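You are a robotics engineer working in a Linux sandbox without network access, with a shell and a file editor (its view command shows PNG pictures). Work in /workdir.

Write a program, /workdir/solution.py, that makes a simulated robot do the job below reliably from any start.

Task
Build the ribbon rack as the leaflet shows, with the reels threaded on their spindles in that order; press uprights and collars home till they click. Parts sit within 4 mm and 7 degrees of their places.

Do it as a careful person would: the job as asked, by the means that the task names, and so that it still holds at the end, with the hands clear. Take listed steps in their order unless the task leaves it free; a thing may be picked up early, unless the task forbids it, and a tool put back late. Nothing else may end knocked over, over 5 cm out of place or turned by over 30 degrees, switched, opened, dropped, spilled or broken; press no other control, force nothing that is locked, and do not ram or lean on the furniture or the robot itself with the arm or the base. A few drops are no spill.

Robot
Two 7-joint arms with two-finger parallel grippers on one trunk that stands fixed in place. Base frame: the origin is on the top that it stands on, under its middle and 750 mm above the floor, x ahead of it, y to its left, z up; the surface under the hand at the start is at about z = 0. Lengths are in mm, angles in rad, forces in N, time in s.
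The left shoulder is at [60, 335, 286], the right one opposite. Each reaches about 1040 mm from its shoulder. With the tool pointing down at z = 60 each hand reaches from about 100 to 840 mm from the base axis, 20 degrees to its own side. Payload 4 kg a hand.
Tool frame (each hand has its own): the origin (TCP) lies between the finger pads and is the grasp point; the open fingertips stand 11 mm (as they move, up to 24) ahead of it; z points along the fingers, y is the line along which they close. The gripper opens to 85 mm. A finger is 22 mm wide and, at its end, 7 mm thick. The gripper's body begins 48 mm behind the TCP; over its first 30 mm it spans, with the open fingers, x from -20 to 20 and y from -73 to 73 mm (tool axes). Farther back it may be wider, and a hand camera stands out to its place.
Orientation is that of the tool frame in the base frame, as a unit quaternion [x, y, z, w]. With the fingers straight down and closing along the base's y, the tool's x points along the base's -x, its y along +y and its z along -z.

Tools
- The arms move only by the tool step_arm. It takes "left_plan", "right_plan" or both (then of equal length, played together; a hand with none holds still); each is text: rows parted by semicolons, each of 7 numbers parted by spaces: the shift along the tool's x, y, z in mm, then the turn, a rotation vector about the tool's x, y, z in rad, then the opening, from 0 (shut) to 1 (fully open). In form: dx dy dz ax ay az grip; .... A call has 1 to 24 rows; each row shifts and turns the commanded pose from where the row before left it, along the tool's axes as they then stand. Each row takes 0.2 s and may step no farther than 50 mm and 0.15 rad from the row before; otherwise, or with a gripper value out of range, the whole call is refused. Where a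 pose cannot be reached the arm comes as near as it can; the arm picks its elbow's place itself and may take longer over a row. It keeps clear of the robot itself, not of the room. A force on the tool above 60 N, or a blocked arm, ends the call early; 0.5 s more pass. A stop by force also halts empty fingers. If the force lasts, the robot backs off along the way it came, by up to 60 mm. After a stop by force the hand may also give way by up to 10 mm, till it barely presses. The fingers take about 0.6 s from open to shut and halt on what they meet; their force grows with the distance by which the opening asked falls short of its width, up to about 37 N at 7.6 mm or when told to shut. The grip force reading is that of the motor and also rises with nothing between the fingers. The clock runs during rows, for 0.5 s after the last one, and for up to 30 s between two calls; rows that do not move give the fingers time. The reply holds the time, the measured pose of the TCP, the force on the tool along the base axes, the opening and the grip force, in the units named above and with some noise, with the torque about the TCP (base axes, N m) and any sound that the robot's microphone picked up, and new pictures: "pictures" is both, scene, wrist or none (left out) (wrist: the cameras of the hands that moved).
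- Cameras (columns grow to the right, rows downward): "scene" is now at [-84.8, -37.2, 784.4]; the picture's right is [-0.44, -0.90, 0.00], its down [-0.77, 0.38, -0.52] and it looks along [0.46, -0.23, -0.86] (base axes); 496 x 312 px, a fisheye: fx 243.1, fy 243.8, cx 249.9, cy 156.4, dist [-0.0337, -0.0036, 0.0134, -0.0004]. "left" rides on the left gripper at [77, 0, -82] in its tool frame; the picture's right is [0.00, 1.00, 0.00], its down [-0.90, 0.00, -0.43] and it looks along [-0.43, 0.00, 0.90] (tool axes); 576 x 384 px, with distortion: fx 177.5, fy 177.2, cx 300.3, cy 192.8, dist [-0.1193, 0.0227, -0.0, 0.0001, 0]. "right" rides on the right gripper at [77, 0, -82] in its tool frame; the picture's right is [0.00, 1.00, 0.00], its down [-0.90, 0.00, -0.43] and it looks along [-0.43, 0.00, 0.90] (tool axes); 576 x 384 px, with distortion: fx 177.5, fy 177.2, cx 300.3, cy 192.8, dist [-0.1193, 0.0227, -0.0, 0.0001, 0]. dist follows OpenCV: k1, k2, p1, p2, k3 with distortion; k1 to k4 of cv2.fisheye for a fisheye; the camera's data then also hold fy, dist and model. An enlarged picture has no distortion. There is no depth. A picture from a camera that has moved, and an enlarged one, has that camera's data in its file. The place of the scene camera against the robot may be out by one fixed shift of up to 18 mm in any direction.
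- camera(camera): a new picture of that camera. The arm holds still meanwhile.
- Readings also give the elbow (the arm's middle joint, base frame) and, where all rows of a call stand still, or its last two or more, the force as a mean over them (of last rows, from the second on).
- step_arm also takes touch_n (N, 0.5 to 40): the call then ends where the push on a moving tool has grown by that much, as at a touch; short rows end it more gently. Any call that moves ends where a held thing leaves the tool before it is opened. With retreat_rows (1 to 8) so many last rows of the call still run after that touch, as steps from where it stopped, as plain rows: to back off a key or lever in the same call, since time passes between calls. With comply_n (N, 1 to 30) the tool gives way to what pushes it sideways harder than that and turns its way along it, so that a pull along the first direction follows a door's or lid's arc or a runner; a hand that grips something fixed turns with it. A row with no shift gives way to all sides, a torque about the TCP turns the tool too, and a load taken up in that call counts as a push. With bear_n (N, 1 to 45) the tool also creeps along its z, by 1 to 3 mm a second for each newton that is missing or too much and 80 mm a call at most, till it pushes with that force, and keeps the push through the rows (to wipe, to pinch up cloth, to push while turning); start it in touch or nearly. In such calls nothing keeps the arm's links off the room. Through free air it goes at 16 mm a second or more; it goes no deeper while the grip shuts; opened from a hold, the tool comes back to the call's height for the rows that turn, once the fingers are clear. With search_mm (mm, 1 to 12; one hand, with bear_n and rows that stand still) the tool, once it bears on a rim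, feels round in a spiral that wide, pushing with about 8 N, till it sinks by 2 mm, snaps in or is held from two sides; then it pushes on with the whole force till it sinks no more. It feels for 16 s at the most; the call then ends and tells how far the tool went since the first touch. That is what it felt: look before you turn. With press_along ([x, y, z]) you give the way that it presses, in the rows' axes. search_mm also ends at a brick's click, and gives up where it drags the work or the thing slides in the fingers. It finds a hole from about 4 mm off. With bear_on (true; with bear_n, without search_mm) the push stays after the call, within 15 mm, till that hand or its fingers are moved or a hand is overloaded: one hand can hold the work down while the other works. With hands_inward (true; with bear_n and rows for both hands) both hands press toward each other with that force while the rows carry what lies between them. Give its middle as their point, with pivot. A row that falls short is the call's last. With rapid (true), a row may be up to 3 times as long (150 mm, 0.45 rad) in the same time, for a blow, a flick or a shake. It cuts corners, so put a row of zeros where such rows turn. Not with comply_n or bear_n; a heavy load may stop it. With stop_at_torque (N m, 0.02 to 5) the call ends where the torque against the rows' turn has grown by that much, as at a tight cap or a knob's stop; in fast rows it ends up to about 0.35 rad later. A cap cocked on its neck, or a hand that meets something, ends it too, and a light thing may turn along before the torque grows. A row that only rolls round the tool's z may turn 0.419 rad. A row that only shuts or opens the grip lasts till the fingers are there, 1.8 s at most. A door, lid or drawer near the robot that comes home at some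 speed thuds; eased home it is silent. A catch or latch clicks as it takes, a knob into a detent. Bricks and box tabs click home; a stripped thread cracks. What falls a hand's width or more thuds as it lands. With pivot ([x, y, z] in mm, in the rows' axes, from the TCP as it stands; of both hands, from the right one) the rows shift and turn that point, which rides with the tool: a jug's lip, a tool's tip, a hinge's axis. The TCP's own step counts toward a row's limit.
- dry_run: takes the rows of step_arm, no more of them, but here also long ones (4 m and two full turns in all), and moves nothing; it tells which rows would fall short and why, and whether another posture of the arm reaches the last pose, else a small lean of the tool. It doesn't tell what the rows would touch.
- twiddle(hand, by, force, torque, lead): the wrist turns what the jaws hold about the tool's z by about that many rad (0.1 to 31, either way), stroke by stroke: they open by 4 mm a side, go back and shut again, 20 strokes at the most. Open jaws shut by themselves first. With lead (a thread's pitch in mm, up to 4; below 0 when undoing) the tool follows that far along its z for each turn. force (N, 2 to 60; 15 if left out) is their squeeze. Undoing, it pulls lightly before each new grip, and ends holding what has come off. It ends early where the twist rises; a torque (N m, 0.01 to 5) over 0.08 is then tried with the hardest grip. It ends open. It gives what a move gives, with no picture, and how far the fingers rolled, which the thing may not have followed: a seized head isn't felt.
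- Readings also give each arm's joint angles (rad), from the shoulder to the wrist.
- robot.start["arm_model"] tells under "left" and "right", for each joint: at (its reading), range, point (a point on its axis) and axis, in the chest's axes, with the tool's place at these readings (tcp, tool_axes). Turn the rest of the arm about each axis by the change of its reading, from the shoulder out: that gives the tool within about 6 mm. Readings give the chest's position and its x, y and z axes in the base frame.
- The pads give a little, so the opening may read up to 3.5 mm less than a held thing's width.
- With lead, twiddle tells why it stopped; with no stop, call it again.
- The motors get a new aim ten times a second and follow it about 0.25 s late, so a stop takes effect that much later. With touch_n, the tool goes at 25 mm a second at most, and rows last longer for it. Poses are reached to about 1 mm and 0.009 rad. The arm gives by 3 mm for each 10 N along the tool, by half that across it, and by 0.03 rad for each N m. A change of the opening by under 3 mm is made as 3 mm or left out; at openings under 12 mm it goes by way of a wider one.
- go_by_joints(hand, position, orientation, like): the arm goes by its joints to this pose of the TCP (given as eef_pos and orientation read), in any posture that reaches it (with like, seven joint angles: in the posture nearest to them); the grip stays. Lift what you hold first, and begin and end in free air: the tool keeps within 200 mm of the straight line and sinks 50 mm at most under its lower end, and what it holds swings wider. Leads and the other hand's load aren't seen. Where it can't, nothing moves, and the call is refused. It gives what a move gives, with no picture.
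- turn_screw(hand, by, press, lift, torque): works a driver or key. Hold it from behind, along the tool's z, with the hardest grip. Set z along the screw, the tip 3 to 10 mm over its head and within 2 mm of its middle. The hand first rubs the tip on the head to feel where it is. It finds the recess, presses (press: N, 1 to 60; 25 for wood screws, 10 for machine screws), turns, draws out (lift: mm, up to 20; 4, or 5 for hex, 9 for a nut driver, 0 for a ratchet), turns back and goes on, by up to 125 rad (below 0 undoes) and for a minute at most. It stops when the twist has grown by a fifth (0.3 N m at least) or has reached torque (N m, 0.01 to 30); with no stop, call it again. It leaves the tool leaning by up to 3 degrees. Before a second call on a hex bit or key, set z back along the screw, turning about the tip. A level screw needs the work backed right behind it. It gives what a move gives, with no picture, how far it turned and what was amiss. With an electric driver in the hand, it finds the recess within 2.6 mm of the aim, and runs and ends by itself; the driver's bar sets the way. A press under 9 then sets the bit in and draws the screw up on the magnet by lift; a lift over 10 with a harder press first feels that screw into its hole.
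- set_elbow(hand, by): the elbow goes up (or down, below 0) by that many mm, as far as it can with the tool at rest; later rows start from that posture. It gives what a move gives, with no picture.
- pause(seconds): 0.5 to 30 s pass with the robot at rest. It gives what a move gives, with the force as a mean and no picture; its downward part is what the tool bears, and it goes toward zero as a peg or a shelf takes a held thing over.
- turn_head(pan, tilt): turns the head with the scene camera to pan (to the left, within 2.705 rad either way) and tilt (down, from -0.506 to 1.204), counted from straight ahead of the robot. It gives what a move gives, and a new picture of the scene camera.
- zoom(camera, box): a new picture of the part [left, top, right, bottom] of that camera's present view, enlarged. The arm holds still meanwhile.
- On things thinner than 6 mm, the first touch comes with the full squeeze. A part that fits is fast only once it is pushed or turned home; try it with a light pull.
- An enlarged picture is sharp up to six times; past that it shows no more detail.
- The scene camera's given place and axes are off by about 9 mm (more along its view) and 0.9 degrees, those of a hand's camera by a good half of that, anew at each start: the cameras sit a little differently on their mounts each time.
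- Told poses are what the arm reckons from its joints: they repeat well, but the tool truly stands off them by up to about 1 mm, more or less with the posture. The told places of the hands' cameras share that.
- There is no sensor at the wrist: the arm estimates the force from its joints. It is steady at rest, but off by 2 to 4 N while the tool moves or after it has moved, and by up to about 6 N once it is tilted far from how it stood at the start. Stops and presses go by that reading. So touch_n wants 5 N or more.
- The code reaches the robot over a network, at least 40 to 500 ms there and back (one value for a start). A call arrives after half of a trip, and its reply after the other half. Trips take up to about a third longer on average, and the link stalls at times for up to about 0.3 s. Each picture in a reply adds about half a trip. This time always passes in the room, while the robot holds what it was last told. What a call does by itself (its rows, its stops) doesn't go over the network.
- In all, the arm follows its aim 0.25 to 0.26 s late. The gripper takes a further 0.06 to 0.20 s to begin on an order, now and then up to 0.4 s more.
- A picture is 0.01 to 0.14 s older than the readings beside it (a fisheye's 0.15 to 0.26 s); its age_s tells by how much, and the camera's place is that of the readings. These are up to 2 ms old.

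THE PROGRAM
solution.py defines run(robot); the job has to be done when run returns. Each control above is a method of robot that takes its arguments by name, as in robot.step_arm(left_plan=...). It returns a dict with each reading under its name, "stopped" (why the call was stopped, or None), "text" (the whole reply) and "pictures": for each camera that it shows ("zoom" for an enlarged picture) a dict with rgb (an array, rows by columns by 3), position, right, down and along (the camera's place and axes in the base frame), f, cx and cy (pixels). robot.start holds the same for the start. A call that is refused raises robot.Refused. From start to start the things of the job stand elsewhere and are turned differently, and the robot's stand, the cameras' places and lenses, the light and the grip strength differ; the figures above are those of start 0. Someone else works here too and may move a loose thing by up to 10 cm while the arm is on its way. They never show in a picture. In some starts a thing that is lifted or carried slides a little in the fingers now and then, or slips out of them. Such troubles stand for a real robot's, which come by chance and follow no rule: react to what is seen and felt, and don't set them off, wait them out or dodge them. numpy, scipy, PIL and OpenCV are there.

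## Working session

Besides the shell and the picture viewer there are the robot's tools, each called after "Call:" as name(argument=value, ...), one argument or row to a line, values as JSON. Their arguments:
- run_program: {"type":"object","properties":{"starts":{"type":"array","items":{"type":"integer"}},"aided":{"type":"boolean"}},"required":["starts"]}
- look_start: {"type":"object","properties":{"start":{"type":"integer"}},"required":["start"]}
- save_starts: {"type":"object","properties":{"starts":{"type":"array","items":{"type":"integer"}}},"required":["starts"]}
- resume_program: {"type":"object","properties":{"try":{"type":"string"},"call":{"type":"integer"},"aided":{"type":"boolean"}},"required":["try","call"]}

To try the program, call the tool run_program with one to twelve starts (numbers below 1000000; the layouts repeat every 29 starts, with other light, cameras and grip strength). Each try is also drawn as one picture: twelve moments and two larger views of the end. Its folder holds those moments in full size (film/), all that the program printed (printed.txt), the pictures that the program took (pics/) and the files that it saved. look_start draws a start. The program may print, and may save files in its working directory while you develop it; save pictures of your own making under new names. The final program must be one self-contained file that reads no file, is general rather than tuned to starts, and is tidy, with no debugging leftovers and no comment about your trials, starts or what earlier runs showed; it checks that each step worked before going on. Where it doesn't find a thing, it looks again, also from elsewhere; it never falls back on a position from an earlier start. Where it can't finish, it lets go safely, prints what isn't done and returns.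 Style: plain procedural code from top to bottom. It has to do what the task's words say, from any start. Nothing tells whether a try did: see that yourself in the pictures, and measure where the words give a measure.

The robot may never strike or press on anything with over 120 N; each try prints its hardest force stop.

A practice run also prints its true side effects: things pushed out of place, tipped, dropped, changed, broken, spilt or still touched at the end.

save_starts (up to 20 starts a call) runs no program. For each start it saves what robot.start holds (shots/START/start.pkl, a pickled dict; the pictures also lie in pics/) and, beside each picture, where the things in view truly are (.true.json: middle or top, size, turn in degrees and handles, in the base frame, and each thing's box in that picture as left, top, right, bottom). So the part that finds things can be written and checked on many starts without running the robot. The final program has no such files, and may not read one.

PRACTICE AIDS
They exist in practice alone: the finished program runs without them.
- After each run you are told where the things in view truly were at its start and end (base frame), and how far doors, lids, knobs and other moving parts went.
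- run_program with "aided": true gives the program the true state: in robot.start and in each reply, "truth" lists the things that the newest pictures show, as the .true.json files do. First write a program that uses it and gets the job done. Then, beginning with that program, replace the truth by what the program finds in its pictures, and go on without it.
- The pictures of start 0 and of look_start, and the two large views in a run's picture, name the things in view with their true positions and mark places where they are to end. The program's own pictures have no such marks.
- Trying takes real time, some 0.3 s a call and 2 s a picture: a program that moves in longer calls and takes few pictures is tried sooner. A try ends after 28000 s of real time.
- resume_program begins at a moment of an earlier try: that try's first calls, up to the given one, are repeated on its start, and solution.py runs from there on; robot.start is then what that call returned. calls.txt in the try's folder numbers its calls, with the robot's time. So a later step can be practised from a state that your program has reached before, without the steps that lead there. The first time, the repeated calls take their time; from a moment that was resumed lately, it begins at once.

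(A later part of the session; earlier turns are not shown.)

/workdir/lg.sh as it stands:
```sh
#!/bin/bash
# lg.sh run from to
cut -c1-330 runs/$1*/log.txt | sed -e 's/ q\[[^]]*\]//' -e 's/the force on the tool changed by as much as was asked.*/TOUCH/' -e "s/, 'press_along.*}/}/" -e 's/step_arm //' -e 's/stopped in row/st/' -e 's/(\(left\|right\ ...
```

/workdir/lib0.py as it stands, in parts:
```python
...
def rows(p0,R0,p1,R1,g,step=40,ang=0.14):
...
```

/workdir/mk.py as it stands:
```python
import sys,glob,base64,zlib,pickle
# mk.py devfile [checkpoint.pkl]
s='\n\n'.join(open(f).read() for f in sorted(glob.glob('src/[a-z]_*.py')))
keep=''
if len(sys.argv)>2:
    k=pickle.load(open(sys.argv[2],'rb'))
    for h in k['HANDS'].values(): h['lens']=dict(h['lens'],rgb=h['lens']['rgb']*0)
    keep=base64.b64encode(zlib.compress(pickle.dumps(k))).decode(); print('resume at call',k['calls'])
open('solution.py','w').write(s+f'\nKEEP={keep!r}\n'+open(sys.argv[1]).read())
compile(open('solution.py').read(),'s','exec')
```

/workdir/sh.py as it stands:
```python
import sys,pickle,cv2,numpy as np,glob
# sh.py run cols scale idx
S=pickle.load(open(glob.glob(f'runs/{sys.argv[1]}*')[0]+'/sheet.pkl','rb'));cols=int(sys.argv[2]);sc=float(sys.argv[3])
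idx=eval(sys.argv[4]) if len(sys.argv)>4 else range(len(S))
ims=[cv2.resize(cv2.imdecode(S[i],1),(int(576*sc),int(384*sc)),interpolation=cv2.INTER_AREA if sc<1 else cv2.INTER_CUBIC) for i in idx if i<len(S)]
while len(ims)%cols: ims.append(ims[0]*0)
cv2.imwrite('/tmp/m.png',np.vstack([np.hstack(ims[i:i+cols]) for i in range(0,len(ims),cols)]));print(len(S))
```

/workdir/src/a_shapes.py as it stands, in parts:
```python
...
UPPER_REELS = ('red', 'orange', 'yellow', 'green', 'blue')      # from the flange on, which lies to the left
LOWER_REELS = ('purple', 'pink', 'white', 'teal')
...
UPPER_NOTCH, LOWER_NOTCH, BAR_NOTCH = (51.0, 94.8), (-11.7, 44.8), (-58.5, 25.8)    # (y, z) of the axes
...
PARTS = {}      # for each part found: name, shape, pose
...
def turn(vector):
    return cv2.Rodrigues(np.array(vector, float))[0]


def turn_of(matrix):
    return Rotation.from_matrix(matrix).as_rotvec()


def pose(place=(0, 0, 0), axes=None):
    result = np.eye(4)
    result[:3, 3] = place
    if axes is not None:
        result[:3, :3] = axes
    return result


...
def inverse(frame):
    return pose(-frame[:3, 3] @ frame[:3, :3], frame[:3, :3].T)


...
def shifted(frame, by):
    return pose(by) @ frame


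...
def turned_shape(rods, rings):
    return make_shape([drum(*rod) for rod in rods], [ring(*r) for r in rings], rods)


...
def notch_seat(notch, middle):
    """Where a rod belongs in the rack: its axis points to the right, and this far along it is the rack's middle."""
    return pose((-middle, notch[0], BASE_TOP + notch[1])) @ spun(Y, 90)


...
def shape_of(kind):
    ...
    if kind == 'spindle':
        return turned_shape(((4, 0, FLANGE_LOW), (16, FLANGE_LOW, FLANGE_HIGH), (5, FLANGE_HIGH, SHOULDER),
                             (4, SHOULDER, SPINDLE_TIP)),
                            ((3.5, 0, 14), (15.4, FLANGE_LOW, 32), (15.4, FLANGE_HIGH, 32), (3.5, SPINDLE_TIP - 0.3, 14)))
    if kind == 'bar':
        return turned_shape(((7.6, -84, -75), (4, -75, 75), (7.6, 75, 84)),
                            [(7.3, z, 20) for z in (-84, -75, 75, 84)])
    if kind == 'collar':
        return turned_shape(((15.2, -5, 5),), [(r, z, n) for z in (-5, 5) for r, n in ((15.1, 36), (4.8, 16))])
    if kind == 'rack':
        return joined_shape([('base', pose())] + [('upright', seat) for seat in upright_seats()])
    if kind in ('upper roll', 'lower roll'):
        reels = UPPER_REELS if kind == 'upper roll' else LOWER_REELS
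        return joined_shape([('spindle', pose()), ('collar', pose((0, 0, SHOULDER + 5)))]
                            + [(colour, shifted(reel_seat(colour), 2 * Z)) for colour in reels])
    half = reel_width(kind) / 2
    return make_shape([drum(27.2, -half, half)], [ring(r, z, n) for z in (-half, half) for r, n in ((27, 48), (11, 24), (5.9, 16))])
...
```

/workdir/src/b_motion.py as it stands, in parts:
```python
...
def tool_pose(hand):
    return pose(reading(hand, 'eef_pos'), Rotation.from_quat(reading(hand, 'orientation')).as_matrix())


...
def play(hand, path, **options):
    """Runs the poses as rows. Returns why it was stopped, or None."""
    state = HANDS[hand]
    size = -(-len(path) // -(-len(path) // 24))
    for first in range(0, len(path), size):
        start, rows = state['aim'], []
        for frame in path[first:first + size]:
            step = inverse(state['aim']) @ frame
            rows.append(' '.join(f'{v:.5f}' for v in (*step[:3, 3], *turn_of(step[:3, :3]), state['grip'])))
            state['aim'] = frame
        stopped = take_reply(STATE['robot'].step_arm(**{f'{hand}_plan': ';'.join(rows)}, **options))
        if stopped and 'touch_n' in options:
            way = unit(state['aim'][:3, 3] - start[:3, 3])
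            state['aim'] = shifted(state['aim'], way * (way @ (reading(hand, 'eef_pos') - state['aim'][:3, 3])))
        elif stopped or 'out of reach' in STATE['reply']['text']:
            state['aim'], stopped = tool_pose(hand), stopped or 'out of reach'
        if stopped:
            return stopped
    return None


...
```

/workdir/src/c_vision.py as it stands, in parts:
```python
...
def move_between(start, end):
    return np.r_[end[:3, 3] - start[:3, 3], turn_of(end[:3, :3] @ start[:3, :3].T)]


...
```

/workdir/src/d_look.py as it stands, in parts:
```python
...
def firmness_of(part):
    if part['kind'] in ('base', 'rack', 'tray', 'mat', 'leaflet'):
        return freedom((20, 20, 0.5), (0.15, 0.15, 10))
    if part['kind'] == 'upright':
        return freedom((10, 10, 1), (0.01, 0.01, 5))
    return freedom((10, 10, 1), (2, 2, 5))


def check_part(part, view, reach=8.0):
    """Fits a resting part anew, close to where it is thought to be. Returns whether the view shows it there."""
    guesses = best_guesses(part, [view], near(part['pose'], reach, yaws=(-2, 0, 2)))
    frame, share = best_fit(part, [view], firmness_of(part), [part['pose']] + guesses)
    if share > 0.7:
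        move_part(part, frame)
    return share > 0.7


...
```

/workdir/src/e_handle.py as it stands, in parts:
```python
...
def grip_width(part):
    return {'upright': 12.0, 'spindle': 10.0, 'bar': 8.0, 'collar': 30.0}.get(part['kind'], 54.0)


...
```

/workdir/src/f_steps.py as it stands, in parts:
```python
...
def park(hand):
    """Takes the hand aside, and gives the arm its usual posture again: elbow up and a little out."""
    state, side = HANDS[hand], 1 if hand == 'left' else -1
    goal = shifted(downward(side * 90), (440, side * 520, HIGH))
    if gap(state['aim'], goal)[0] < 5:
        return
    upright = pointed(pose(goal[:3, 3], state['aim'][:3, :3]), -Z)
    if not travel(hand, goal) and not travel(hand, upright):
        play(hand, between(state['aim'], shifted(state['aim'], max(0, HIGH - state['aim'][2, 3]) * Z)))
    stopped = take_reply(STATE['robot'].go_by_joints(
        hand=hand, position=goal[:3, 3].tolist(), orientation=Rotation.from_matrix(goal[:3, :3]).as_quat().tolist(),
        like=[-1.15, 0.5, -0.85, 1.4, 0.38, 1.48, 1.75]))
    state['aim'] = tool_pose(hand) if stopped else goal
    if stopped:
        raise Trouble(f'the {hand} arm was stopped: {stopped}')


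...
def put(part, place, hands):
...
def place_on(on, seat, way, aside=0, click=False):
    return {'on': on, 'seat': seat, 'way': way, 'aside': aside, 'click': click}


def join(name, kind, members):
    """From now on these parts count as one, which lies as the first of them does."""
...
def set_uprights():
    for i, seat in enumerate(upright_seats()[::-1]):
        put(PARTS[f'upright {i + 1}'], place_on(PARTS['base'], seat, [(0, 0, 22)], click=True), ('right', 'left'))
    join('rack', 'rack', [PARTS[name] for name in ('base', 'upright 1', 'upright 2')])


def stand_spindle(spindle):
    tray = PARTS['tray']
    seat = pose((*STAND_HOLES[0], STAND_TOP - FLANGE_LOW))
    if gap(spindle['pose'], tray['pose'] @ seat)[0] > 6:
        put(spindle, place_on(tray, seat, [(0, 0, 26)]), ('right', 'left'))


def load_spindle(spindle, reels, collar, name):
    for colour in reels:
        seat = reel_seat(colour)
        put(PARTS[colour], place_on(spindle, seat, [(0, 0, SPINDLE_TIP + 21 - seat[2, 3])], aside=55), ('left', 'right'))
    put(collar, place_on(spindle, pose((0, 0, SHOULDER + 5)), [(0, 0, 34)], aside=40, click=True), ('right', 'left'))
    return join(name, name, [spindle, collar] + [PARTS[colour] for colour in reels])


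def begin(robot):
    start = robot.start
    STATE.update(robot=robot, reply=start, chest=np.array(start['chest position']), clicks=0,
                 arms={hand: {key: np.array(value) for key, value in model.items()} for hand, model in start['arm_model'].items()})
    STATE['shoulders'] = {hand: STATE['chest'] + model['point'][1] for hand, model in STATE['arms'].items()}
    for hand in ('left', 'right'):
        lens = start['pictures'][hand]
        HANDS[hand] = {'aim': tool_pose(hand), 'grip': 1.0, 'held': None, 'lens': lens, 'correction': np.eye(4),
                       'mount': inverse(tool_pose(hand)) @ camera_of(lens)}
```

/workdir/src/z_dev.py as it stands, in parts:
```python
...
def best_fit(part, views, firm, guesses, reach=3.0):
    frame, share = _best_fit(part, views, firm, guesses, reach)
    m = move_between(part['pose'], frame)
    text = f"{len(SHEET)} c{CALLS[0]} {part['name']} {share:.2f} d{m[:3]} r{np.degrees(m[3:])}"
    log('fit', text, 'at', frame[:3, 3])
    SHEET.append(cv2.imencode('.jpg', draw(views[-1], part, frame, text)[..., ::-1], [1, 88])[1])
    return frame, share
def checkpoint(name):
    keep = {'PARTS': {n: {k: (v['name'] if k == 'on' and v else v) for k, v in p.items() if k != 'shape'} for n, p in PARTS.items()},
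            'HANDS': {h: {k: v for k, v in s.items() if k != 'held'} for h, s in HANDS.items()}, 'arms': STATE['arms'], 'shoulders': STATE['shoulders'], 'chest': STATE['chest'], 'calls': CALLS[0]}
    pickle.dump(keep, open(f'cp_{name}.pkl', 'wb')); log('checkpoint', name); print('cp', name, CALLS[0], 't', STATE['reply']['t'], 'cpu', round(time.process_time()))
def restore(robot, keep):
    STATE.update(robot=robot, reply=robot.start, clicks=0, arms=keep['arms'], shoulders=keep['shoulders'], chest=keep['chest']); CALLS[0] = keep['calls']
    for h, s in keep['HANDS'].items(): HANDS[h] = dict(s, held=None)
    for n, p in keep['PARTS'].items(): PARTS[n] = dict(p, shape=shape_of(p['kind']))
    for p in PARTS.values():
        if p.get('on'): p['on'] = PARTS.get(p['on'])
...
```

View /workdir/runs/013_start0/film.png

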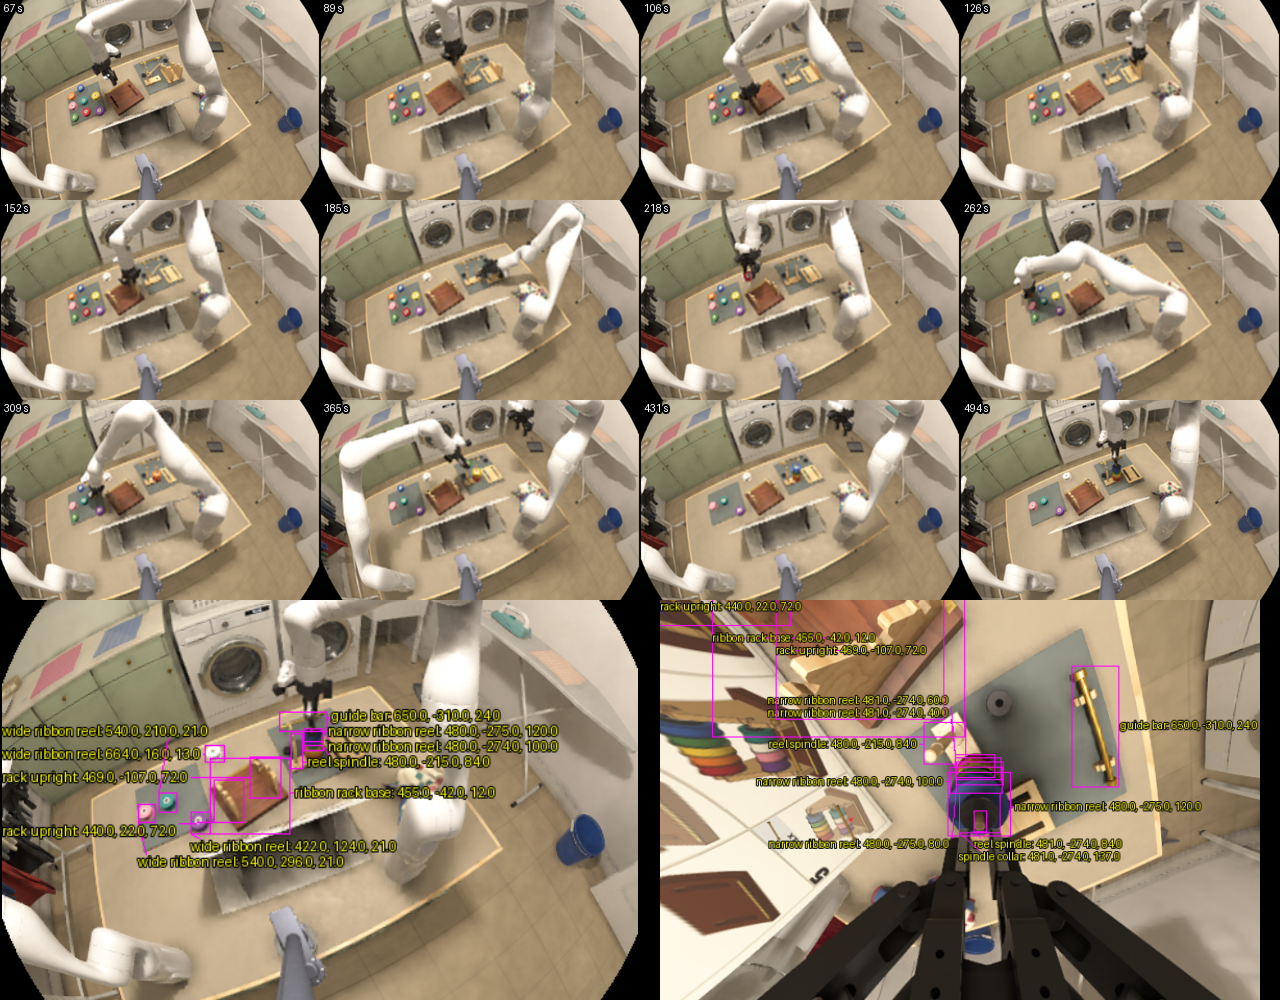

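```bash
cd /workdir && python3 sh.py 013 3 0.8 "[6,7,10,11,22,23,24,25,26]"; grep -h "fit" runs/013*/log.txt | cut -c1-120
```

```text
27
[36 t76.5] fit 0 c36 upright 1 0.95 d[ 0.6 -0.4  0.8] r[0.  0.  0.1] at [ 483.6 -345.4   21.8]
[43 t93.6] fit 1 c43 upright 1 0.67 d[-1.  -0.2 -0.4] r[-0.   0.2  0. ] at [440.3  21.1  46.1]
[44 t93.6] fit 2 c44 base 0.98 d[ 0.1 -0.1 -0.1] r[ 0. -0.  0.] at [455.2 -42.9  -0.1]
[58 t117.0] fit 3 c58 upright 2 0.90 d[ 0.6 -0.5  0.8] r[0.  0.  0.1] at [ 483.6 -405.5   21.8]
[65 t133.5] fit 4 c65 upright 2 0.71 d[-0.5 -0.1 -0.2] r[-0.   0.1 -0. ] at [ 469.2 -107.5   45.6]
[66 t133.5] fit 5 c66 base 0.95 d[-0.3 -0.3 -0.4] r[-0.  -0.   0.2] at [454.9 -43.2  -0.5]
[80 t160.0] fit 6 c80 spindle 1 0.72 d[ 0.  -7.6 -0.3] r[-0.1 -0.2  4.6] at [ 513.1 -242.1   25.8]
[88 t179.6] fit 7 c88 spindle 1 0.68 d[ 0.9  1.6 -6.5] r[-0.2  0.1 -0. ] at [ 481.7 -272.9   28.1]
[89 t179.6] fit 8 c89 tray 0.98 d[-0.5  0.2 -0.6] r[-0.1 -0.   0. ] at [ 539.5 -309.8   -0.6]
[100 t204.7] fit 9 c100 red 1.00 d[ 0.5 -0.2  0.2] r[-0.2 -0.1 -0. ] at [454.5 209.8  18.2]
[108 t223.4] fit 10 c108 red 0.94 d[-0.2  0.5  0.1] r[0.3 0.2 0. ] at [ 507.1 -321.6  178.7]
[109 t223.4] fit 11 c109 spindle 1 0.98 d[-0.2  0.1 -0.3] r[-0.   0.1 -0. ] at [ 479.3 -274.7    8.1]
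[119 t252.9] fit 12 c119 orange 1.00 d[ 0.3 -0.7  0.2] r[-0.1  0.2  0. ] at [626.3 295.3  18.2]
[127 t274.4] fit 13 c127 orange 0.75 d[ 0.  -0.   0.3] r[ 0.2 -0.2  0. ] at [ 440.4 -313.9  179. ]
[128 t274.4] fit 14 c128 spindle 1 0.93 d[-0.1 -0.1 -0. ] r[-0.1  0.   0. ] at [ 479.2 -274.8    8. ]
[138 t300.9] fit 15 c138 yellow 1.00 d[ 0.2 -0.7 -0.2] r[-0.1  0.2 -0. ] at [540.2 123.3  17.8]
[146 t318.6] fit 16 c146 yellow 0.98 d[0.5 0.4 0.3] r[ 0.5 -0.5  0. ] at [ 442.3 -312.7  178.6]
[147 t318.6] fit 17 c147 spindle 1 0.93 d[ 0.3 -0.1  0.1] r[ 0. -0.  0.] at [ 479.6 -274.9    8.1]
[160 t348.6] fit 18 c160 green 1.00 d[-1.3  0.7 -0.1] r[-0.  -0.1  0. ] at [452.7 296.7  17.9]
[168 t366.4] fit 19 c168 green 0.83 d[-0.  -0.4  0.4] r[-1.1  0.  -0. ] at [ 479.8 -219.8  178.8]
[169 t366.4] fit 20 c169 spindle 1 0.98 d[-0.6  0.6  0.2] r[-0.3 -0.   0. ] at [ 479.  -274.3    8.3]
[179 t391.8] fit 21 c179 blue 1.00 d[-1.1  0.6 -0.3] r[-0.   0.1 -0. ] at [656.9 217.6  17.7]
[187 t409.5] fit 22 c187 blue 0.96 d[-0.   0.2  0.5] r[-1.3 -0.   0. ] at [ 478.7 -217.5  178.6]
[188 t409.5] fit 23 c188 spindle 1 0.93 d[-0.  -0.2  0.1] r[-0.2  0.  -0. ] at [ 479.  -274.5    8.4]
[199 t439.8] fit 24 c199 collar 1 0.93 d[0.9 0.5 3.1] r[-0.2  0.1  1.9] at [ 608.9 -400.5   16.1]
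[206 t453.5] fit 25 c206 collar 1 0.97 d[ 0.5  0.7 -1.4] r[ 1.5 -0.9  0. ] at [ 458.9 -306.9  169. ]
[207 t453.5] fit 26 c207 spindle 1 1.00 d[1.9 3.3 0.3] r[ 2.4 -0.5 -1.6] at [ 480.9 -271.2    8.7]
```

View /tmp/m.png

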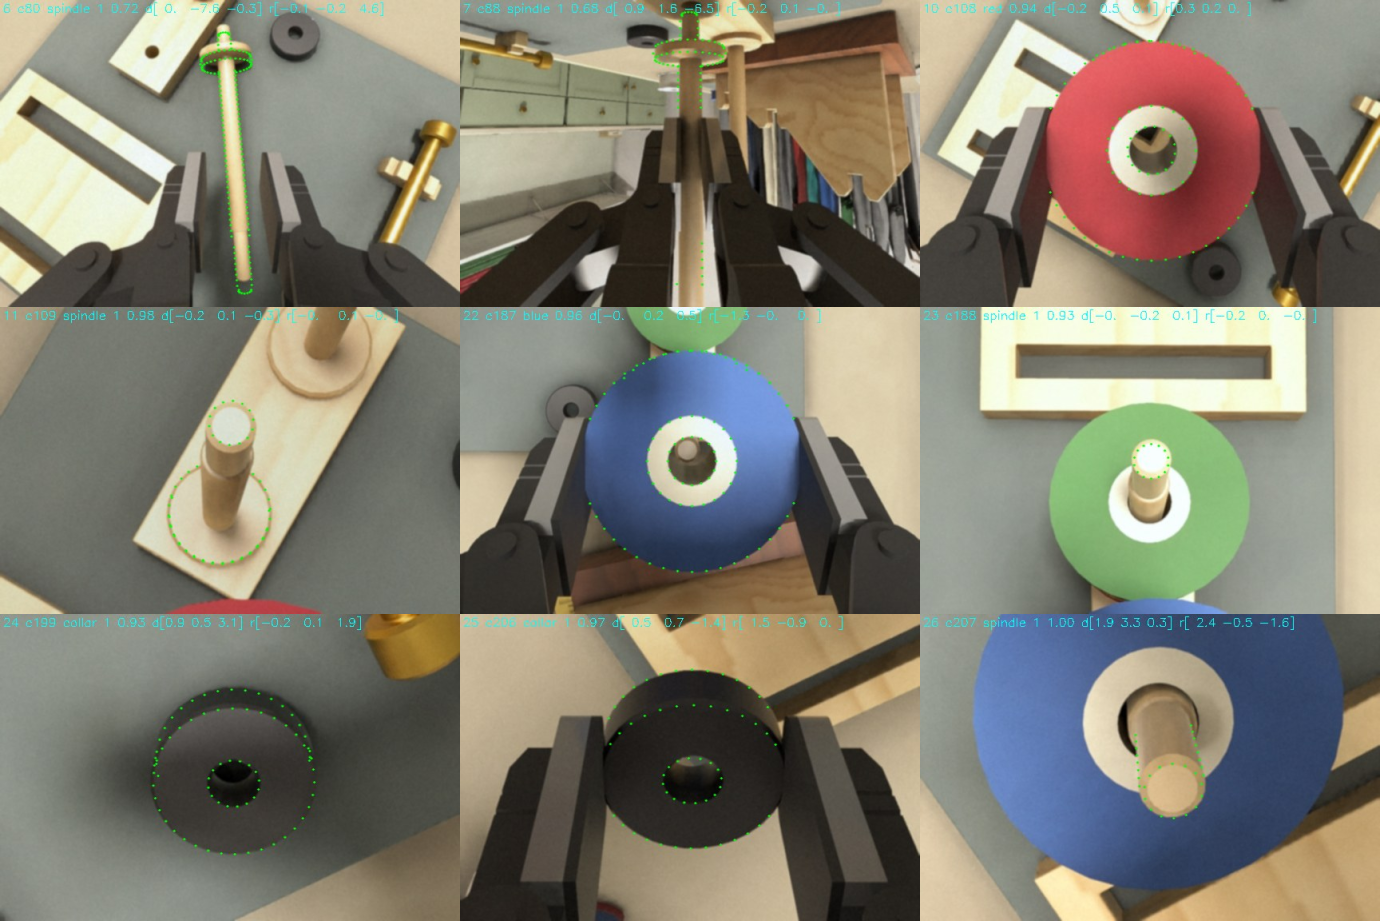

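```bash
cd /workdir && cat > ed.py <<'E'
def sub(f,a,b,n=1):
    f='/workdir/src/'+f if '/' not in f else f
    s=open(f).read(); assert s.count(a)==n,(f,a,s.count(a)); open(f,'w').write(s.replace(a,b))
E
python3 - <<'E'
from ed import sub
sub('a_shapes.py',"turned_shape(((15.2, -5, 5),), [(r, z, n) for z in (-5, 5) for r, n in ((15.1, 36), (4.8, 16))])","turned_shape(((15.45, -5, 5),), [(r, z, n) for z in (-5, 5) for r, n in ((15.4, 36), (4.8, 16))])")
sub('e_handle.py',"'collar': 30.0","'collar': 31.5")
sub('b_motion.py',"""            step = inverse(state['aim']) @ frame
            rows.append(' '.join(f'{v:.5f}' for v in (*step[:3, 3], *turn_of(step[:3, :3]), state['grip'])))
            state['aim'] = frame
""","""            step = move_between(state['aim'], frame).reshape(2, 3) @ state['axes']
            rows.append(' '.join(f'{v:.5f}' for v in (*step.ravel(), state['grip'])))
            state['aim'], state['axes'] = frame, state['axes'] @ turn(step[1])
""")
sub('b_motion.py',"""            state['aim'], stopped = tool_pose(hand), stopped or 'out of reach'
""","""            state['aim'], state['axes'], stopped = tool_pose(hand), tool_pose(hand)[:3, :3], stopped or 'out of reach'
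""")
sub('f_steps.py',"""    state['aim'] = tool_pose(hand) if stopped else goal
""","""    state['aim'] = tool_pose(hand) if stopped else goal
    state['axes'] = state['aim'][:3, :3]
""")
sub('f_steps.py',"{'aim': tool_pose(hand), 'grip'","{'aim': tool_pose(hand), 'axes': tool_pose(hand)[:3, :3], 'grip'")
sub('z_dev.py',"HANDS[h] = dict(s, held=None)","HANDS[h] = dict({'axes': s['aim'][:3, :3]}, **s, held=None) if 'axes' not in s else dict(s, held=None)")
sub('d_look.py',"""    frame, share = best_fit(part, [view], firmness_of(part), [part['pose']] + guesses)
""","""    frame, share = best_fit(part, [view], firmness_of(part), [part['pose']] + guesses)
    if part['kind'] in ('spindle', 'bar'):
        frame, share = best_fit(part, [view], firmness_of(part), [frame @ pose((0, 0, z)) for z in (0, -9, -6, -3, 3, 6, 9)], 2.0)
""")
sub('f_steps.py',"""def begin(robot):""","""def lay_in(part, notch, middle, way, hands):
    put(part, place_on(PARTS['rack'], notch_seat(notch, middle), way), hands)


def begin(robot):""")
E
cat > dev.py <<'E'
OFF=[]
def OFFSET(tool): return shifted(tool,OFF.pop(0)) if OFF else tool
def dev():
    lay_in(PARTS['upper roll'], UPPER_NOTCH, 74.6, [(0,0,40)], ('right','left'))
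    checkpoint('upper')
    stand_spindle(PARTS['spindle 2'])
    load_spindle(PARTS['spindle 2'],LOWER_REELS,PARTS['collar 2'],'lower roll')
    checkpoint('load2')
    lay_in(PARTS['lower roll'], LOWER_NOTCH, 74.6, [(0,-14,55),(0,0,6)], ('right','left'))
    checkpoint('lower')
    lay_in(PARTS['bar'], BAR_NOTCH, 0, [(0,-10,40),(0,0,6)], ('right','left'))
    park('left');park('right')
E
python3 mk.py dev.py runs/013_start0/cp_load.pkl
```

```text
resume at call 223
```

Call:
resume_program(
  try="013_start0",
  call=223,
)

```text
start 0: the program ran to its end; ended at 492 s after 4 calls; force stops 0; side effects: none; picture: runs/014_start0/film.png
truly, at the start (base frame, mm): ribbon rack base middle [455.0, -42.0, 12.0], turned 103.0 degrees; reel spindle middle [561.0, -292.0, 19.0], turned 32.0 degrees; narrow ribbon reel middle [454.0, 210.0, 18.0], turned 90.0 degrees; narrow ribbon reel middle [626.0, 296.0, 18.0], turned 90.0 degrees; narrow ribbon reel middle [540.0, 124.0, 18.0], turned 90.0 degrees; narrow ribbon reel middle [454.0, 296.0, 18.0], turned 90.0 degrees; narrow ribbon reel middle [658.0, 217.0, 18.0], turned 83.0 degrees; reel spindle middle [480.0, -215.0, 84.0], turned 90.0 degrees; wide ribbon reel middle [422.0, 124.0, 21.0], turned 167.0 degrees; wide ribbon reel middle [540.0, 296.0, 21.0], turned 90.0 degrees; wide ribbon reel middle [664.0, 16.0, 13.0], turned 145.0 degrees; wide ribbon reel middle [540.0, 210.0, 21.0], turned 90.0 degrees; guide bar middle [650.0, -310.0, 24.0], turned 90.0 degrees; rack upright middle [483.0, -405.0, 69.0], turned 90.0 degrees; rack upright middle [483.0, -345.0, 69.0], turned 90.0 degrees; spindle collar middle [608.0, -401.0, 13.0], turned -90.0 degrees
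truly, at the end (base frame, mm): ribbon rack base middle [455.0, -42.0, 12.0], turned 103.0 degrees; reel spindle middle [481.0, -275.0, 84.0], turned -160.0 degrees; narrow ribbon reel middle [481.0, -276.0, 40.0], turned 91.0 degrees; narrow ribbon reel middle [626.0, 296.0, 18.0], turned 90.0 degrees; narrow ribbon reel middle [540.0, 124.0, 18.0], turned 90.0 degrees; narrow ribbon reel middle [481.0, -275.0, 60.0], turned 91.0 degrees; narrow ribbon reel middle [480.0, -274.0, 80.0], turned 81.0 degrees; reel spindle middle [480.0, -215.0, 84.0], turned 90.0 degrees; wide ribbon reel middle [422.0, 124.0, 21.0], turned 167.0 degrees; wide ribbon reel middle [540.0, 296.0, 21.0], turned 90.0 degrees; wide ribbon reel middle [664.0, 16.0, 13.0], turned 145.0 degrees; wide ribbon reel middle [540.0, 210.0, 21.0], turned 90.0 degrees; guide bar middle [650.0, -310.0, 24.0], turned 90.0 degrees; rack upright middle [469.0, -107.0, 72.0], turned 103.0 degrees; rack upright middle [440.0, 22.0, 72.0], turned 103.0 degrees; spindle collar middle [481.0, -275.0, 137.0], turned -85.0 degrees
Traceback (most recent call last):
  File "solution.py", line 1151, in run
    dev()
    ~~~^^
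  File "solution.py", line 1162, in dev
    lay_in(PARTS['upper roll'], UPPER_NOTCH, 74.6, [(0,0,40)], ('right','left'))
    ~~~~~~^^^^^^^^^^^^^^^^^^^^^^^^^^^^^^^^^^^^^^^^^^^^^^^^^^^^^^^^^^^^^^^^^^^^^^
  File "solution.py", line 1091, in lay_in
    put(part, place_on(PARTS['rack'], notch_seat(notch, middle), way), hands)
    ~~~^^^^^^^^^^^^^^^^^^^^^^^^^^^^^^^^^^^^^^^^^^^^^^^^^^^^^^^^^^^^^^^^^^^^^^
  File "solution.py", line 1041, in put
    hand = pick_up(part, place, hands)
  File "solution.py", line 950, in pick_up
    raise Trouble(f"the {part['name']} is not where it was")
<run_path>.Trouble: the upper roll is not where it was

  225 step_arm right 18r  t490.9 p[463.8, -347.1, 102.6] e[ 5.5 -0.1 -0.3] F[-1.8, -0.3, -2.3] w66.4 q[-1.4  1.5 -1.1  1.8 -0.   0.8  2. ] 
  226 step_arm right 1r  t491.9 p[458.5, -346.8, 103.2] e[0.2 0.2 0.3] F[-2.7, -0.3, -1.6] w66.4 q[-1.4  1.5 -1.1  1.8 -0.   0.8  2. ] 
[227 t491.9] fit 0 c227 upper roll 0.65 d[-0.2 -3.2  0. ] r[-0.5  0.3 -2. ] at [ 480.7 -274.3    8.7]
```

```bash
cd /workdir && python3 - <<'E'
from ed import sub
sub('./dev.py',"def dev():\n","""def dev():
    set_uprights()
    PARTS['spindle 1']['pose']=shifted(PARTS['spindle 1']['pose'],(-8,-5,0))
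    stand_spindle(PARTS['spindle 1'])
    load_spindle(PARTS['spindle 1'],UPPER_REELS,PARTS['collar 1'],'upper roll')
    checkpoint('load')
""")
E
python3 mk.py dev.py runs/011_start0/cp_cal.pkl
```

```text
resume at call 32
```

Call:
resume_program(
  try="011_start0",
  call=32,
)

```text
start 0: the program ran to its end; ended at 697 s after 278 calls; force stops 0; side effects: reel pink is still touched; picture: runs/015_start0/film.png
truly, at the start (base frame, mm): ribbon rack base middle [455.0, -42.0, 12.0], turned 103.0 degrees; reel spindle middle [561.0, -292.0, 19.0], turned 32.0 degrees; narrow ribbon reel middle [454.0, 210.0, 18.0], turned 90.0 degrees; narrow ribbon reel middle [626.0, 296.0, 18.0], turned 90.0 degrees; narrow ribbon reel middle [540.0, 124.0, 18.0], turned 90.0 degrees; narrow ribbon reel middle [454.0, 296.0, 18.0], turned 90.0 degrees; narrow ribbon reel middle [658.0, 217.0, 18.0], turned 83.0 degrees; reel spindle middle [480.0, -215.0, 84.0], turned 90.0 degrees; wide ribbon reel middle [422.0, 124.0, 21.0], turned 167.0 degrees; wide ribbon reel middle [540.0, 296.0, 21.0], turned 90.0 degrees; wide ribbon reel middle [664.0, 16.0, 13.0], turned 145.0 degrees; wide ribbon reel middle [540.0, 210.0, 21.0], turned 90.0 degrees; guide bar middle [650.0, -310.0, 24.0], turned 90.0 degrees; rack upright middle [483.0, -405.0, 69.0], turned 90.0 degrees; rack upright middle [483.0, -345.0, 69.0], turned 90.0 degrees; spindle collar middle [608.0, -401.0, 13.0], turned -90.0 degrees
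truly, at the end (base frame, mm): ribbon rack base middle [449.0, -39.0, 12.0], turned 103.0 degrees; narrow ribbon reel middle [408.0, -94.0, 118.0], turned -167.0 degrees; narrow ribbon reel middle [404.0, -73.0, 118.0], turned -168.0 degrees; narrow ribbon reel middle [399.0, -53.0, 118.0], turned -168.0 degrees; narrow ribbon reel middle [395.0, -34.0, 118.0], turned -168.0 degrees; narrow ribbon reel middle [390.0, -14.0, 118.0], turned -167.0 degrees; reel spindle middle [479.0, -275.0, 84.0], turned 90.0 degrees; wide ribbon reel middle [479.0, -276.0, 43.0], turned 164.0 degrees; wide ribbon reel middle [479.0, -221.0, 182.0], turned 90.0 degrees; wide ribbon reel middle [664.0, 16.0, 13.0], turned 145.0 degrees; wide ribbon reel middle [540.0, 210.0, 21.0], turned 90.0 degrees; guide bar middle [650.0, -310.0, 24.0], turned 90.0 degrees; rack upright middle [463.0, -103.0, 72.0], turned 103.0 degrees; rack upright middle [434.0, 25.0, 72.0], turned 103.0 degrees; spindle collar middle [550.0, -213.0, 13.0], turned 163.0 degrees; ribbon rack board middle [540.0, -310.0, 13.0], turned 90.0 degrees
upright 1 left 0.2 clicks 1
upright 2 left 2.5 clicks 0
clicks 1
spindle 1 left 1.3 clicks 0
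red left 2.4 clicks 0
orange left 0.3 clicks 0
yellow left 5.5 clicks 0
green left 4.1 clicks 0
blue left 4.6 clicks 0
collar 1 left 4.3 clicks 0
clicks 1
cp load 240 t 534.6 cpu 16
upper roll left 1.9 clicks 0
cp upper 256 t 569.1 cpu 18
spindle 2 left 0.5 clicks 0
purple left -1.2 clicks 0
Traceback (most recent call last):
  File "solution.py", line 1151, in run
    dev()
    ~~~^^
  File "solution.py", line 1170, in dev
    load_spindle(PARTS['spindle 2'],LOWER_REELS,PARTS['collar 2'],'lower roll')
    ~~~~~~~~~~~~^^^^^^^^^^^^^^^^^^^^^^^^^^^^^^^^^^^^^^^^^^^^^^^^^^^^^^^^^^^^^^^
  File "solution.py", line 1085, in load_spindle
    put(PARTS[colour], place_on(spindle, seat, [(0, 0, SPINDLE_TIP + 21 - seat[2, 3])], aside=55), ('left', 'right'))
    ~~~^^^^^^^^^^^^^^^^^^^^^^^^^^^^^^^^^^^^^^^^^^^^^^^^^^^^^^^^^^^^^^^^^^^^^^^^^^^^^^^^^^^^^^^^^^^^^^^^^^^^^^^^^^^^^^
  File "solution.py", line 1042, in put
    tool = line_up(hand, place)
  File "solution.py", line 986, in line_up
    raise Trouble(f"the {part['name']} is not in the fingers")
<run_path>.Trouble: the pink is not in the fingers

  308 step_arm left 16r  t695.6 p[478.2, -212.3, 190.5] e[-0.4  0.2 -2.2] F[3.3, 0.1, -0.6] w54.0 q[ 0.5  0.9 -0.6  1.2  0.2  0.8  0.6] 
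  309 step_arm left 1r  t696.6 p[478.9, -212.8, 193.7] e[ 0.3 -0.3  1. ] F[3.5, -0.7, 0.0] w54.0 q[ 0.5  0.9 -0.6  1.2  0.2  0.8  0.6] 
[310 t696.6] fit 46 c310 pink 0.53 d[-0.  -1.   0.7] r[-1.5  0.  -0. ] at [ 478.9 -219.8  182.7]
```

```bash
cd /workdir; ./lg.sh 015 241 258; echo; ./lg.sh 015 148 158;  grep -h "fit" runs/015*/log.txt | cut -c1-120 | tail -24 ; python3 sh.py 015 3 0.8 "[6,7,9,10,29,30,31,32,33,34,35,46]"
```

```text
  241 right 3r  t538.1 p[478.8, -276.8, 196.1] e[-0.8 -0.   0.3] F[-0.2, -2.3, 1.8] w66.4 
  242 right 18r  t542.5 p[458.7, -345.2, 100.3] e[-0.5  0.7 -0.2] F[-4.2, 1.4, -0.9] w66.4 
[243 t542.5] fit 34 c243 upper roll 0.76 d[-0.9 -6.3  0.5] r[-1.5  0.2  1.9] at [ 481.9 -273.8    9.3]
  244 right 2r  t544.3 p[469.6, -317.9, 93.4] e[-0.3  0.2 -0.1] F[-0.8, -0.3, -1.0] w66.4 
  245 right 12r {'touch_n': 6.0} t547.5 p[477.9, -285.3, 84.0] e[-0.6  0.2  0.1] F[-1.9, -0.1, -2.1] w66.4 
  246 right 3r  t549.5 p[477.9, -285.6, 84.1] e[-0.6 -0.1  0.2] F[-2.0, -0.3, -2.2] w52.5 
  247 right 6r  t551.4 p[477.7, -285.9, 114.6] e[-0.8 -0.4  0.7] F[-1.9, -0.6, -2.2] w52.5 
  248 right 14r  t555.2 p[444.5, -189.5, 242.9] e[-1.  -0.5  0.2] F[-1.4, -1.5, -0.5] w52.5 
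  249 right 14r  t558.8 p[397.8, -51.0, 167.5] e[-0.6  0.2 -0.2] F[-0.6, -0.5, -0.8] w52.5 
[250 t558.8] fit 35 c250 upper roll 0.69 d[ 0.2 -0.6  0.4] r[-0.4 -0.1 -0. ] at [ 414.8 -124.8  158.6]
[251 t558.8] fit 36 c251 rack 0.87 d[0.6 0.8 0.4] r[-0.1 -0.1 -0. ] at [448.9 -39.2  -0.1]
  252 right 1r  t561.0 p[398.6, -49.7, 169.0] e[-0.1 -0.1  0.8] F[0.0, -1.2, -0.6] w52.5 
  253 right 1r  t562.0 p[398.4, -49.7, 167.1] e[-0.3 -0.1 -1.1] F[-0.3, -1.4, 1.0] w52.5 
  254 right 14r {'touch_n': 6} t565.5 p[398.2, -49.4, 130.1] e[-0.5  0.2  1.9] F[-0.7, -2.8, 5.5] w52.5 
  255 right 3r  t567.1 p[398.2, -49.4, 127.9] e[-0.5  0.2 -0.3] F[0.7, -1.8, 1.2] w59.6 
  256 right 6r  t569.1 p[393.9, -31.8, 185.3] e[-0.7  0.1 -0.1] F[0.8, -0.5, 0.6] w59.6 
[256 t569.1] checkpoint upper
  257 right 3r  t575.3 p[393.9, -31.9, 184.8] e[-0.7  0.  -0.6] F[0.8, -0.5, 0.6] w22.5 
  258 right 24r  t581.0 p[422.1, -165.7, 210.2] e[ 0.1  0.3 -0.2] F[-1.1, -1.5, 0.0] w22.5 

  148 right 20r  t343.5 p[511.1, 96.7, 95.0] e[-1.3  0.3  0.4] F[-1.3, -1.3, 0.5] w66.4 
  149 right 1r  t344.5 p[512.3, 95.8, 94.1] e[-0.1 -0.6 -0.5] F[-1.6, -0.4, -0.8] w66.4 
[150 t344.5] fit 18 c150 yellow 1.00 d[ 0.1 -0.7  0. ] r[-0.1  0.2  0. ] at [540.1 123.3  18. ]
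  151 right 2r  t346.1 p[524.7, 106.4, 64.3] e[ 0.9 -0.6  0.8] F[-2.4, -2.3, -0.3] w66.4 
  152 right 12r {'touch_n': 6.0} t349.3 p[535.5, 117.4, 32.3] e[ 0.5 -0.8  0. ] F[-1.5, -1.8, 1.4] w66.4 
  153 right 3r  t350.9 p[535.0, 117.8, 32.7] e[ 0.  -0.4  0.4] F[-1.3, -2.4, 0.7] w52.1 
  154 right 6r  t352.9 p[535.4, 117.7, 63.6] e[ 0.4 -0.5  1.3] F[0.3, -0.5, -1.1] w52.1 
  155 right 17r  t357.2 p[494.7, -53.8, 220.3] e[-1.4 -0.6  0.5] F[0.8, -1.1, -0.8] w52.1 
  156 right 16r  t361.2 p[435.2, -319.6, 195.7] e[-0.5  0.2  0.9] F[0.0, 0.5, -1.0] w52.1 
[157 t361.2] fit 19 c157 yellow 0.76 d[0.4 0.3 0.6] r[ 0.2 -0.2  0. ] at [ 440.7 -314.1  182.1]
[158 t361.2] fit 20 c158 spindle 1 1.00 d[-0.6  0.5 -0. ] r[-0.  -0.1  0. ] at [ 478.5 -275.8   10.5]
[158 t361.2] fit 21 c158 spindle 1 1.00 d[ 0.1  0.9 -6. ] r[-0.1 -0.1  0. ] at [ 479.2 -275.3    4.5]
[179 t410.7] fit 23 c179 green 0.97 d[-0.  -0.6  0.2] r[-1.3  0.   0. ] at [ 478.6 -220.   175.9]
[180 t410.7] fit 24 c180 spindle 1 1.00 d[-0.7  0.4  0.1] r[-0.2 -0.   0. ] at [ 478.5 -274.9    4.7]
[180 t410.7] fit 25 c180 spindle 1 1.00 d[-0.6  0.3  0.2] r[-0.2 -0.   0. ] at [ 478.6 -275.     4.8]
[191 t436.7] fit 26 c191 blue 1.00 d[-1.   0.7 -0.4] r[0. 0. 0.] at [657.  217.7  17.6]
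[199 t454.4] fit 27 c199 blue 0.97 d[-0.  -0.8  0.4] r[-1.9 -0.   0. ] at [ 478.  -218.9  175.8]
[200 t454.4] fit 28 c200 spindle 1 1.00 d[ 0.1 -0.3  0.1] r[-0.1  0.   0. ] at [ 478.6 -275.3    4.9]
[200 t454.4] fit 29 c200 spindle 1 1.00 d[ 0.  -0.6  0.2] r[-0.3  0.  -0. ] at [ 478.6 -275.6    5. ]
[212 t485.9] fit 30 c212 collar 1 1.00 d[0.7 0.4 2.9] r[ 1.5 -1.3 -0. ] at [ 608.7 -400.6   15.9]
[219 t499.8] fit 31 c219 collar 1 0.93 d[ 0.2  0.2 -1.5] r[-0.2  0.1 -0. ] at [ 458.8 -308.2  166.3]
[220 t499.8] fit 32 c220 spindle 1 0.97 d[2.6 5.  1.3] r[ 3.2 -0.7 -1.5] at [ 481.1 -270.6    6.3]
[220 t499.8] fit 33 c220 spindle 1 1.00 d[4.2 8.2 3.8] r[ 4.1 -1.2 -1.6] at [ 482.8 -267.5    8.8]
[243 t542.5] fit 34 c243 upper roll 0.76 d[-0.9 -6.3  0.5] r[-1.5  0.2  1.9] at [ 481.9 -273.8    9.3]
[250 t558.8] fit 35 c250 upper roll 0.69 d[ 0.2 -0.6  0.4] r[-0.4 -0.1 -0. ] at [ 414.8 -124.8  158.6]
[251 t558.8] fit 36 c251 rack 0.87 d[0.6 0.8 0.4] r[-0.1 -0.1 -0. ] at [448.9 -39.2  -0.1]
[261 t587.6] fit 37 c261 spindle 2 0.90 d[-0.1 -0.2  0.4] r[-0.2  0.2  0. ] at [ 479.5 -215.1    8.8]
[261 t587.6] fit 38 c261 spindle 2 0.89 d[-0.3 -0.6  0.5] r[-0.5  0.3  0. ] at [ 479.3 -215.4    8.9]
[268 t599.0] fit 39 c268 spindle 2 0.87 d[ 1.   1.9 -0.2] r[ 0.3 -0.2  0. ] at [ 481.  -271.8   34. ]
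[269 t599.0] fit 40 c269 tray 1.00 d[-0.3 -0.1  0.1] r[-0.  -0.  -0.1] at [ 539.3 -309.9   -0.4]
[282 t630.2] fit 41 c282 purple 1.00 d[-1.2  0.6 -0.1] r[-0.1 -0.2 -0. ] at [420.8 124.6  20.4]
[290 t647.4] fit 42 c290 purple 0.98 d[-0.   1.1 -0.2] r[-0.4  0.   0. ] at [ 479.7 -218.4  178.6]
[291 t647.4] fit 43 c291 spindle 2 0.97 d[-0.9  0.4 -0.4] r[-0.1  0.1 -0. ] at [ 478.4 -274.5    8.2]
[291 t647.4] fit 44 c291 spindle 2 0.98 d[-1.   0.4  2.4] r[-0.2  0.1  0. ] at [ 478.3 -274.5   11. ]
[302 t678.9] fit 45 c302 pink 1.00 d[-0.9  0.6 -0.1] r[-0.  -0.1 -0. ] at [539.1 296.6  20.4]
[310 t696.6] fit 46 c310 pink 0.53 d[-0.  -1.   0.7] r[-1.5  0.  -0. ] at [ 478.9 -219.8  182.7]
47
```

View /tmp/m.png

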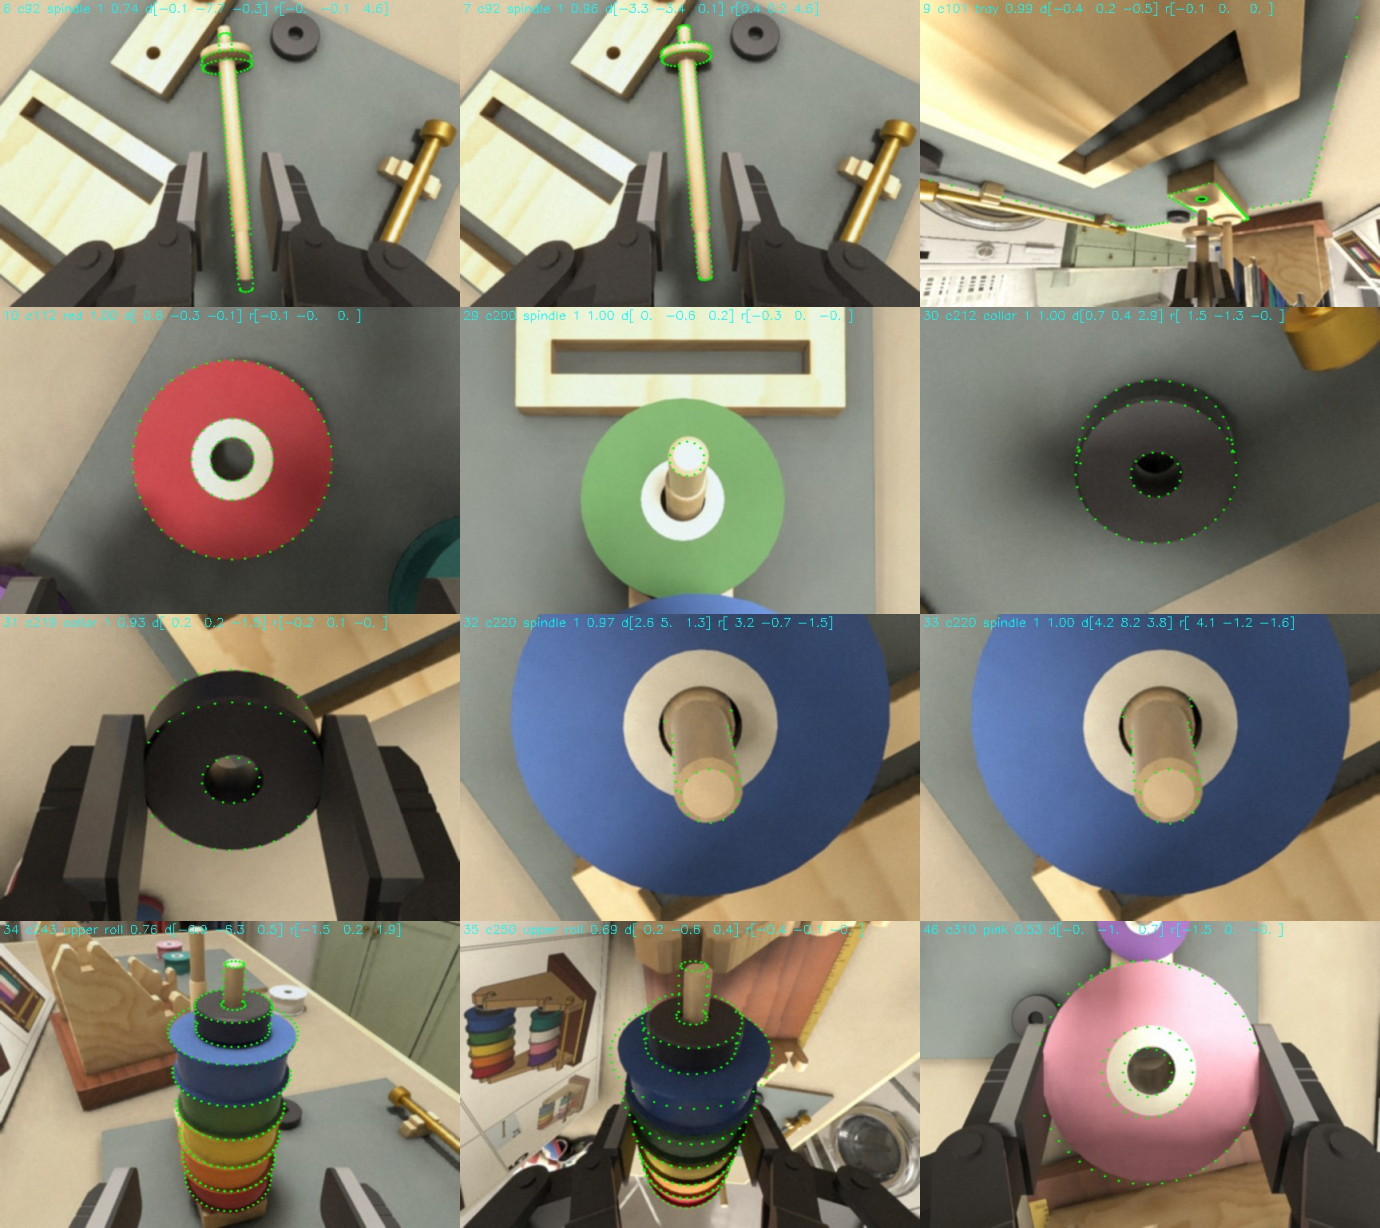

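```bash
cd /workdir && python3 sh.py 015 2 1.25 "[35,46,42,30]"; ls runs/015*/pics | tail -8; cat runs/015*/pics/$(ls runs/015*/pics | grep json | tail -1); ./lg.sh 015 300 312
```

```text
47
336_zoom.json
336_zoom.png
337_zoom.json
337_zoom.png
349_zoom.json
349_zoom.png
357_zoom.json
357_zoom.png
{"position": [477.5, -242.9, 300.7], "right": [-1.0, 0.0028, 0.0011], "down": [0.0027, 0.9996, -0.0277], "along": [-0.0012, -0.0277, -0.9996], "f": 532.4, "cx": 275.9, "cy": 44.9, "age_s": 0.048}  300 left 15r  t677.2 p[539.0, 332.1, 95.3] e[-1.  -1.7  0.7] F[4.3, -1.8, -1.8] w66.4 
  301 left 1r  t678.9 p[540.1, 334.8, 94.6] e[ 0.1  1.  -0. ] F[2.8, -2.9, -0.7] w66.4 
[302 t678.9] fit 45 c302 pink 1.00 d[-0.9  0.6 -0.1] r[-0.  -0.1 -0. ] at [539.1 296.6  20.4]
  303 left 2r  t680.6 p[538.9, 318.8, 62.9] e[-0.1  0.3 -0.4] F[3.8, -0.1, 0.2] w66.4 
  304 left 12r {'touch_n': 6.0} t683.8 p[539.5, 303.3, 31.8] e[ 0.5  0.7 -0.4] F[2.2, 0.6, -0.1] w66.4 
  305 left 3r  t685.4 p[539.6, 303.6, 32.2] e[0.6 1.  0. ] F[2.2, 0.4, -0.1] w54.0 
  306 left 6r  t687.3 p[539.1, 303.7, 62.6] e[0.1 1.1 0.4] F[1.1, -0.8, -0.2] w54.0 
  307 left 17r  t691.6 p[516.2, 104.8, 192.1] e[ 0.4  0.3 -0.6] F[1.1, -1.1, -1.8] w54.0 
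  308 left 16r  t695.6 p[478.2, -212.3, 190.5] e[-0.4  0.2 -2.2] F[3.3, 0.1, -0.6] w54.0 
  309 left 1r  t696.6 p[478.9, -212.8, 193.7] e[ 0.3 -0.3  1. ] F[3.5, -0.7, 0.0] w54.0 
[310 t696.6] fit 46 c310 pink 0.53 d[-0.  -1.   0.7] r[-1.5  0.  -0. ] at [ 478.9 -219.8  182.7]
```

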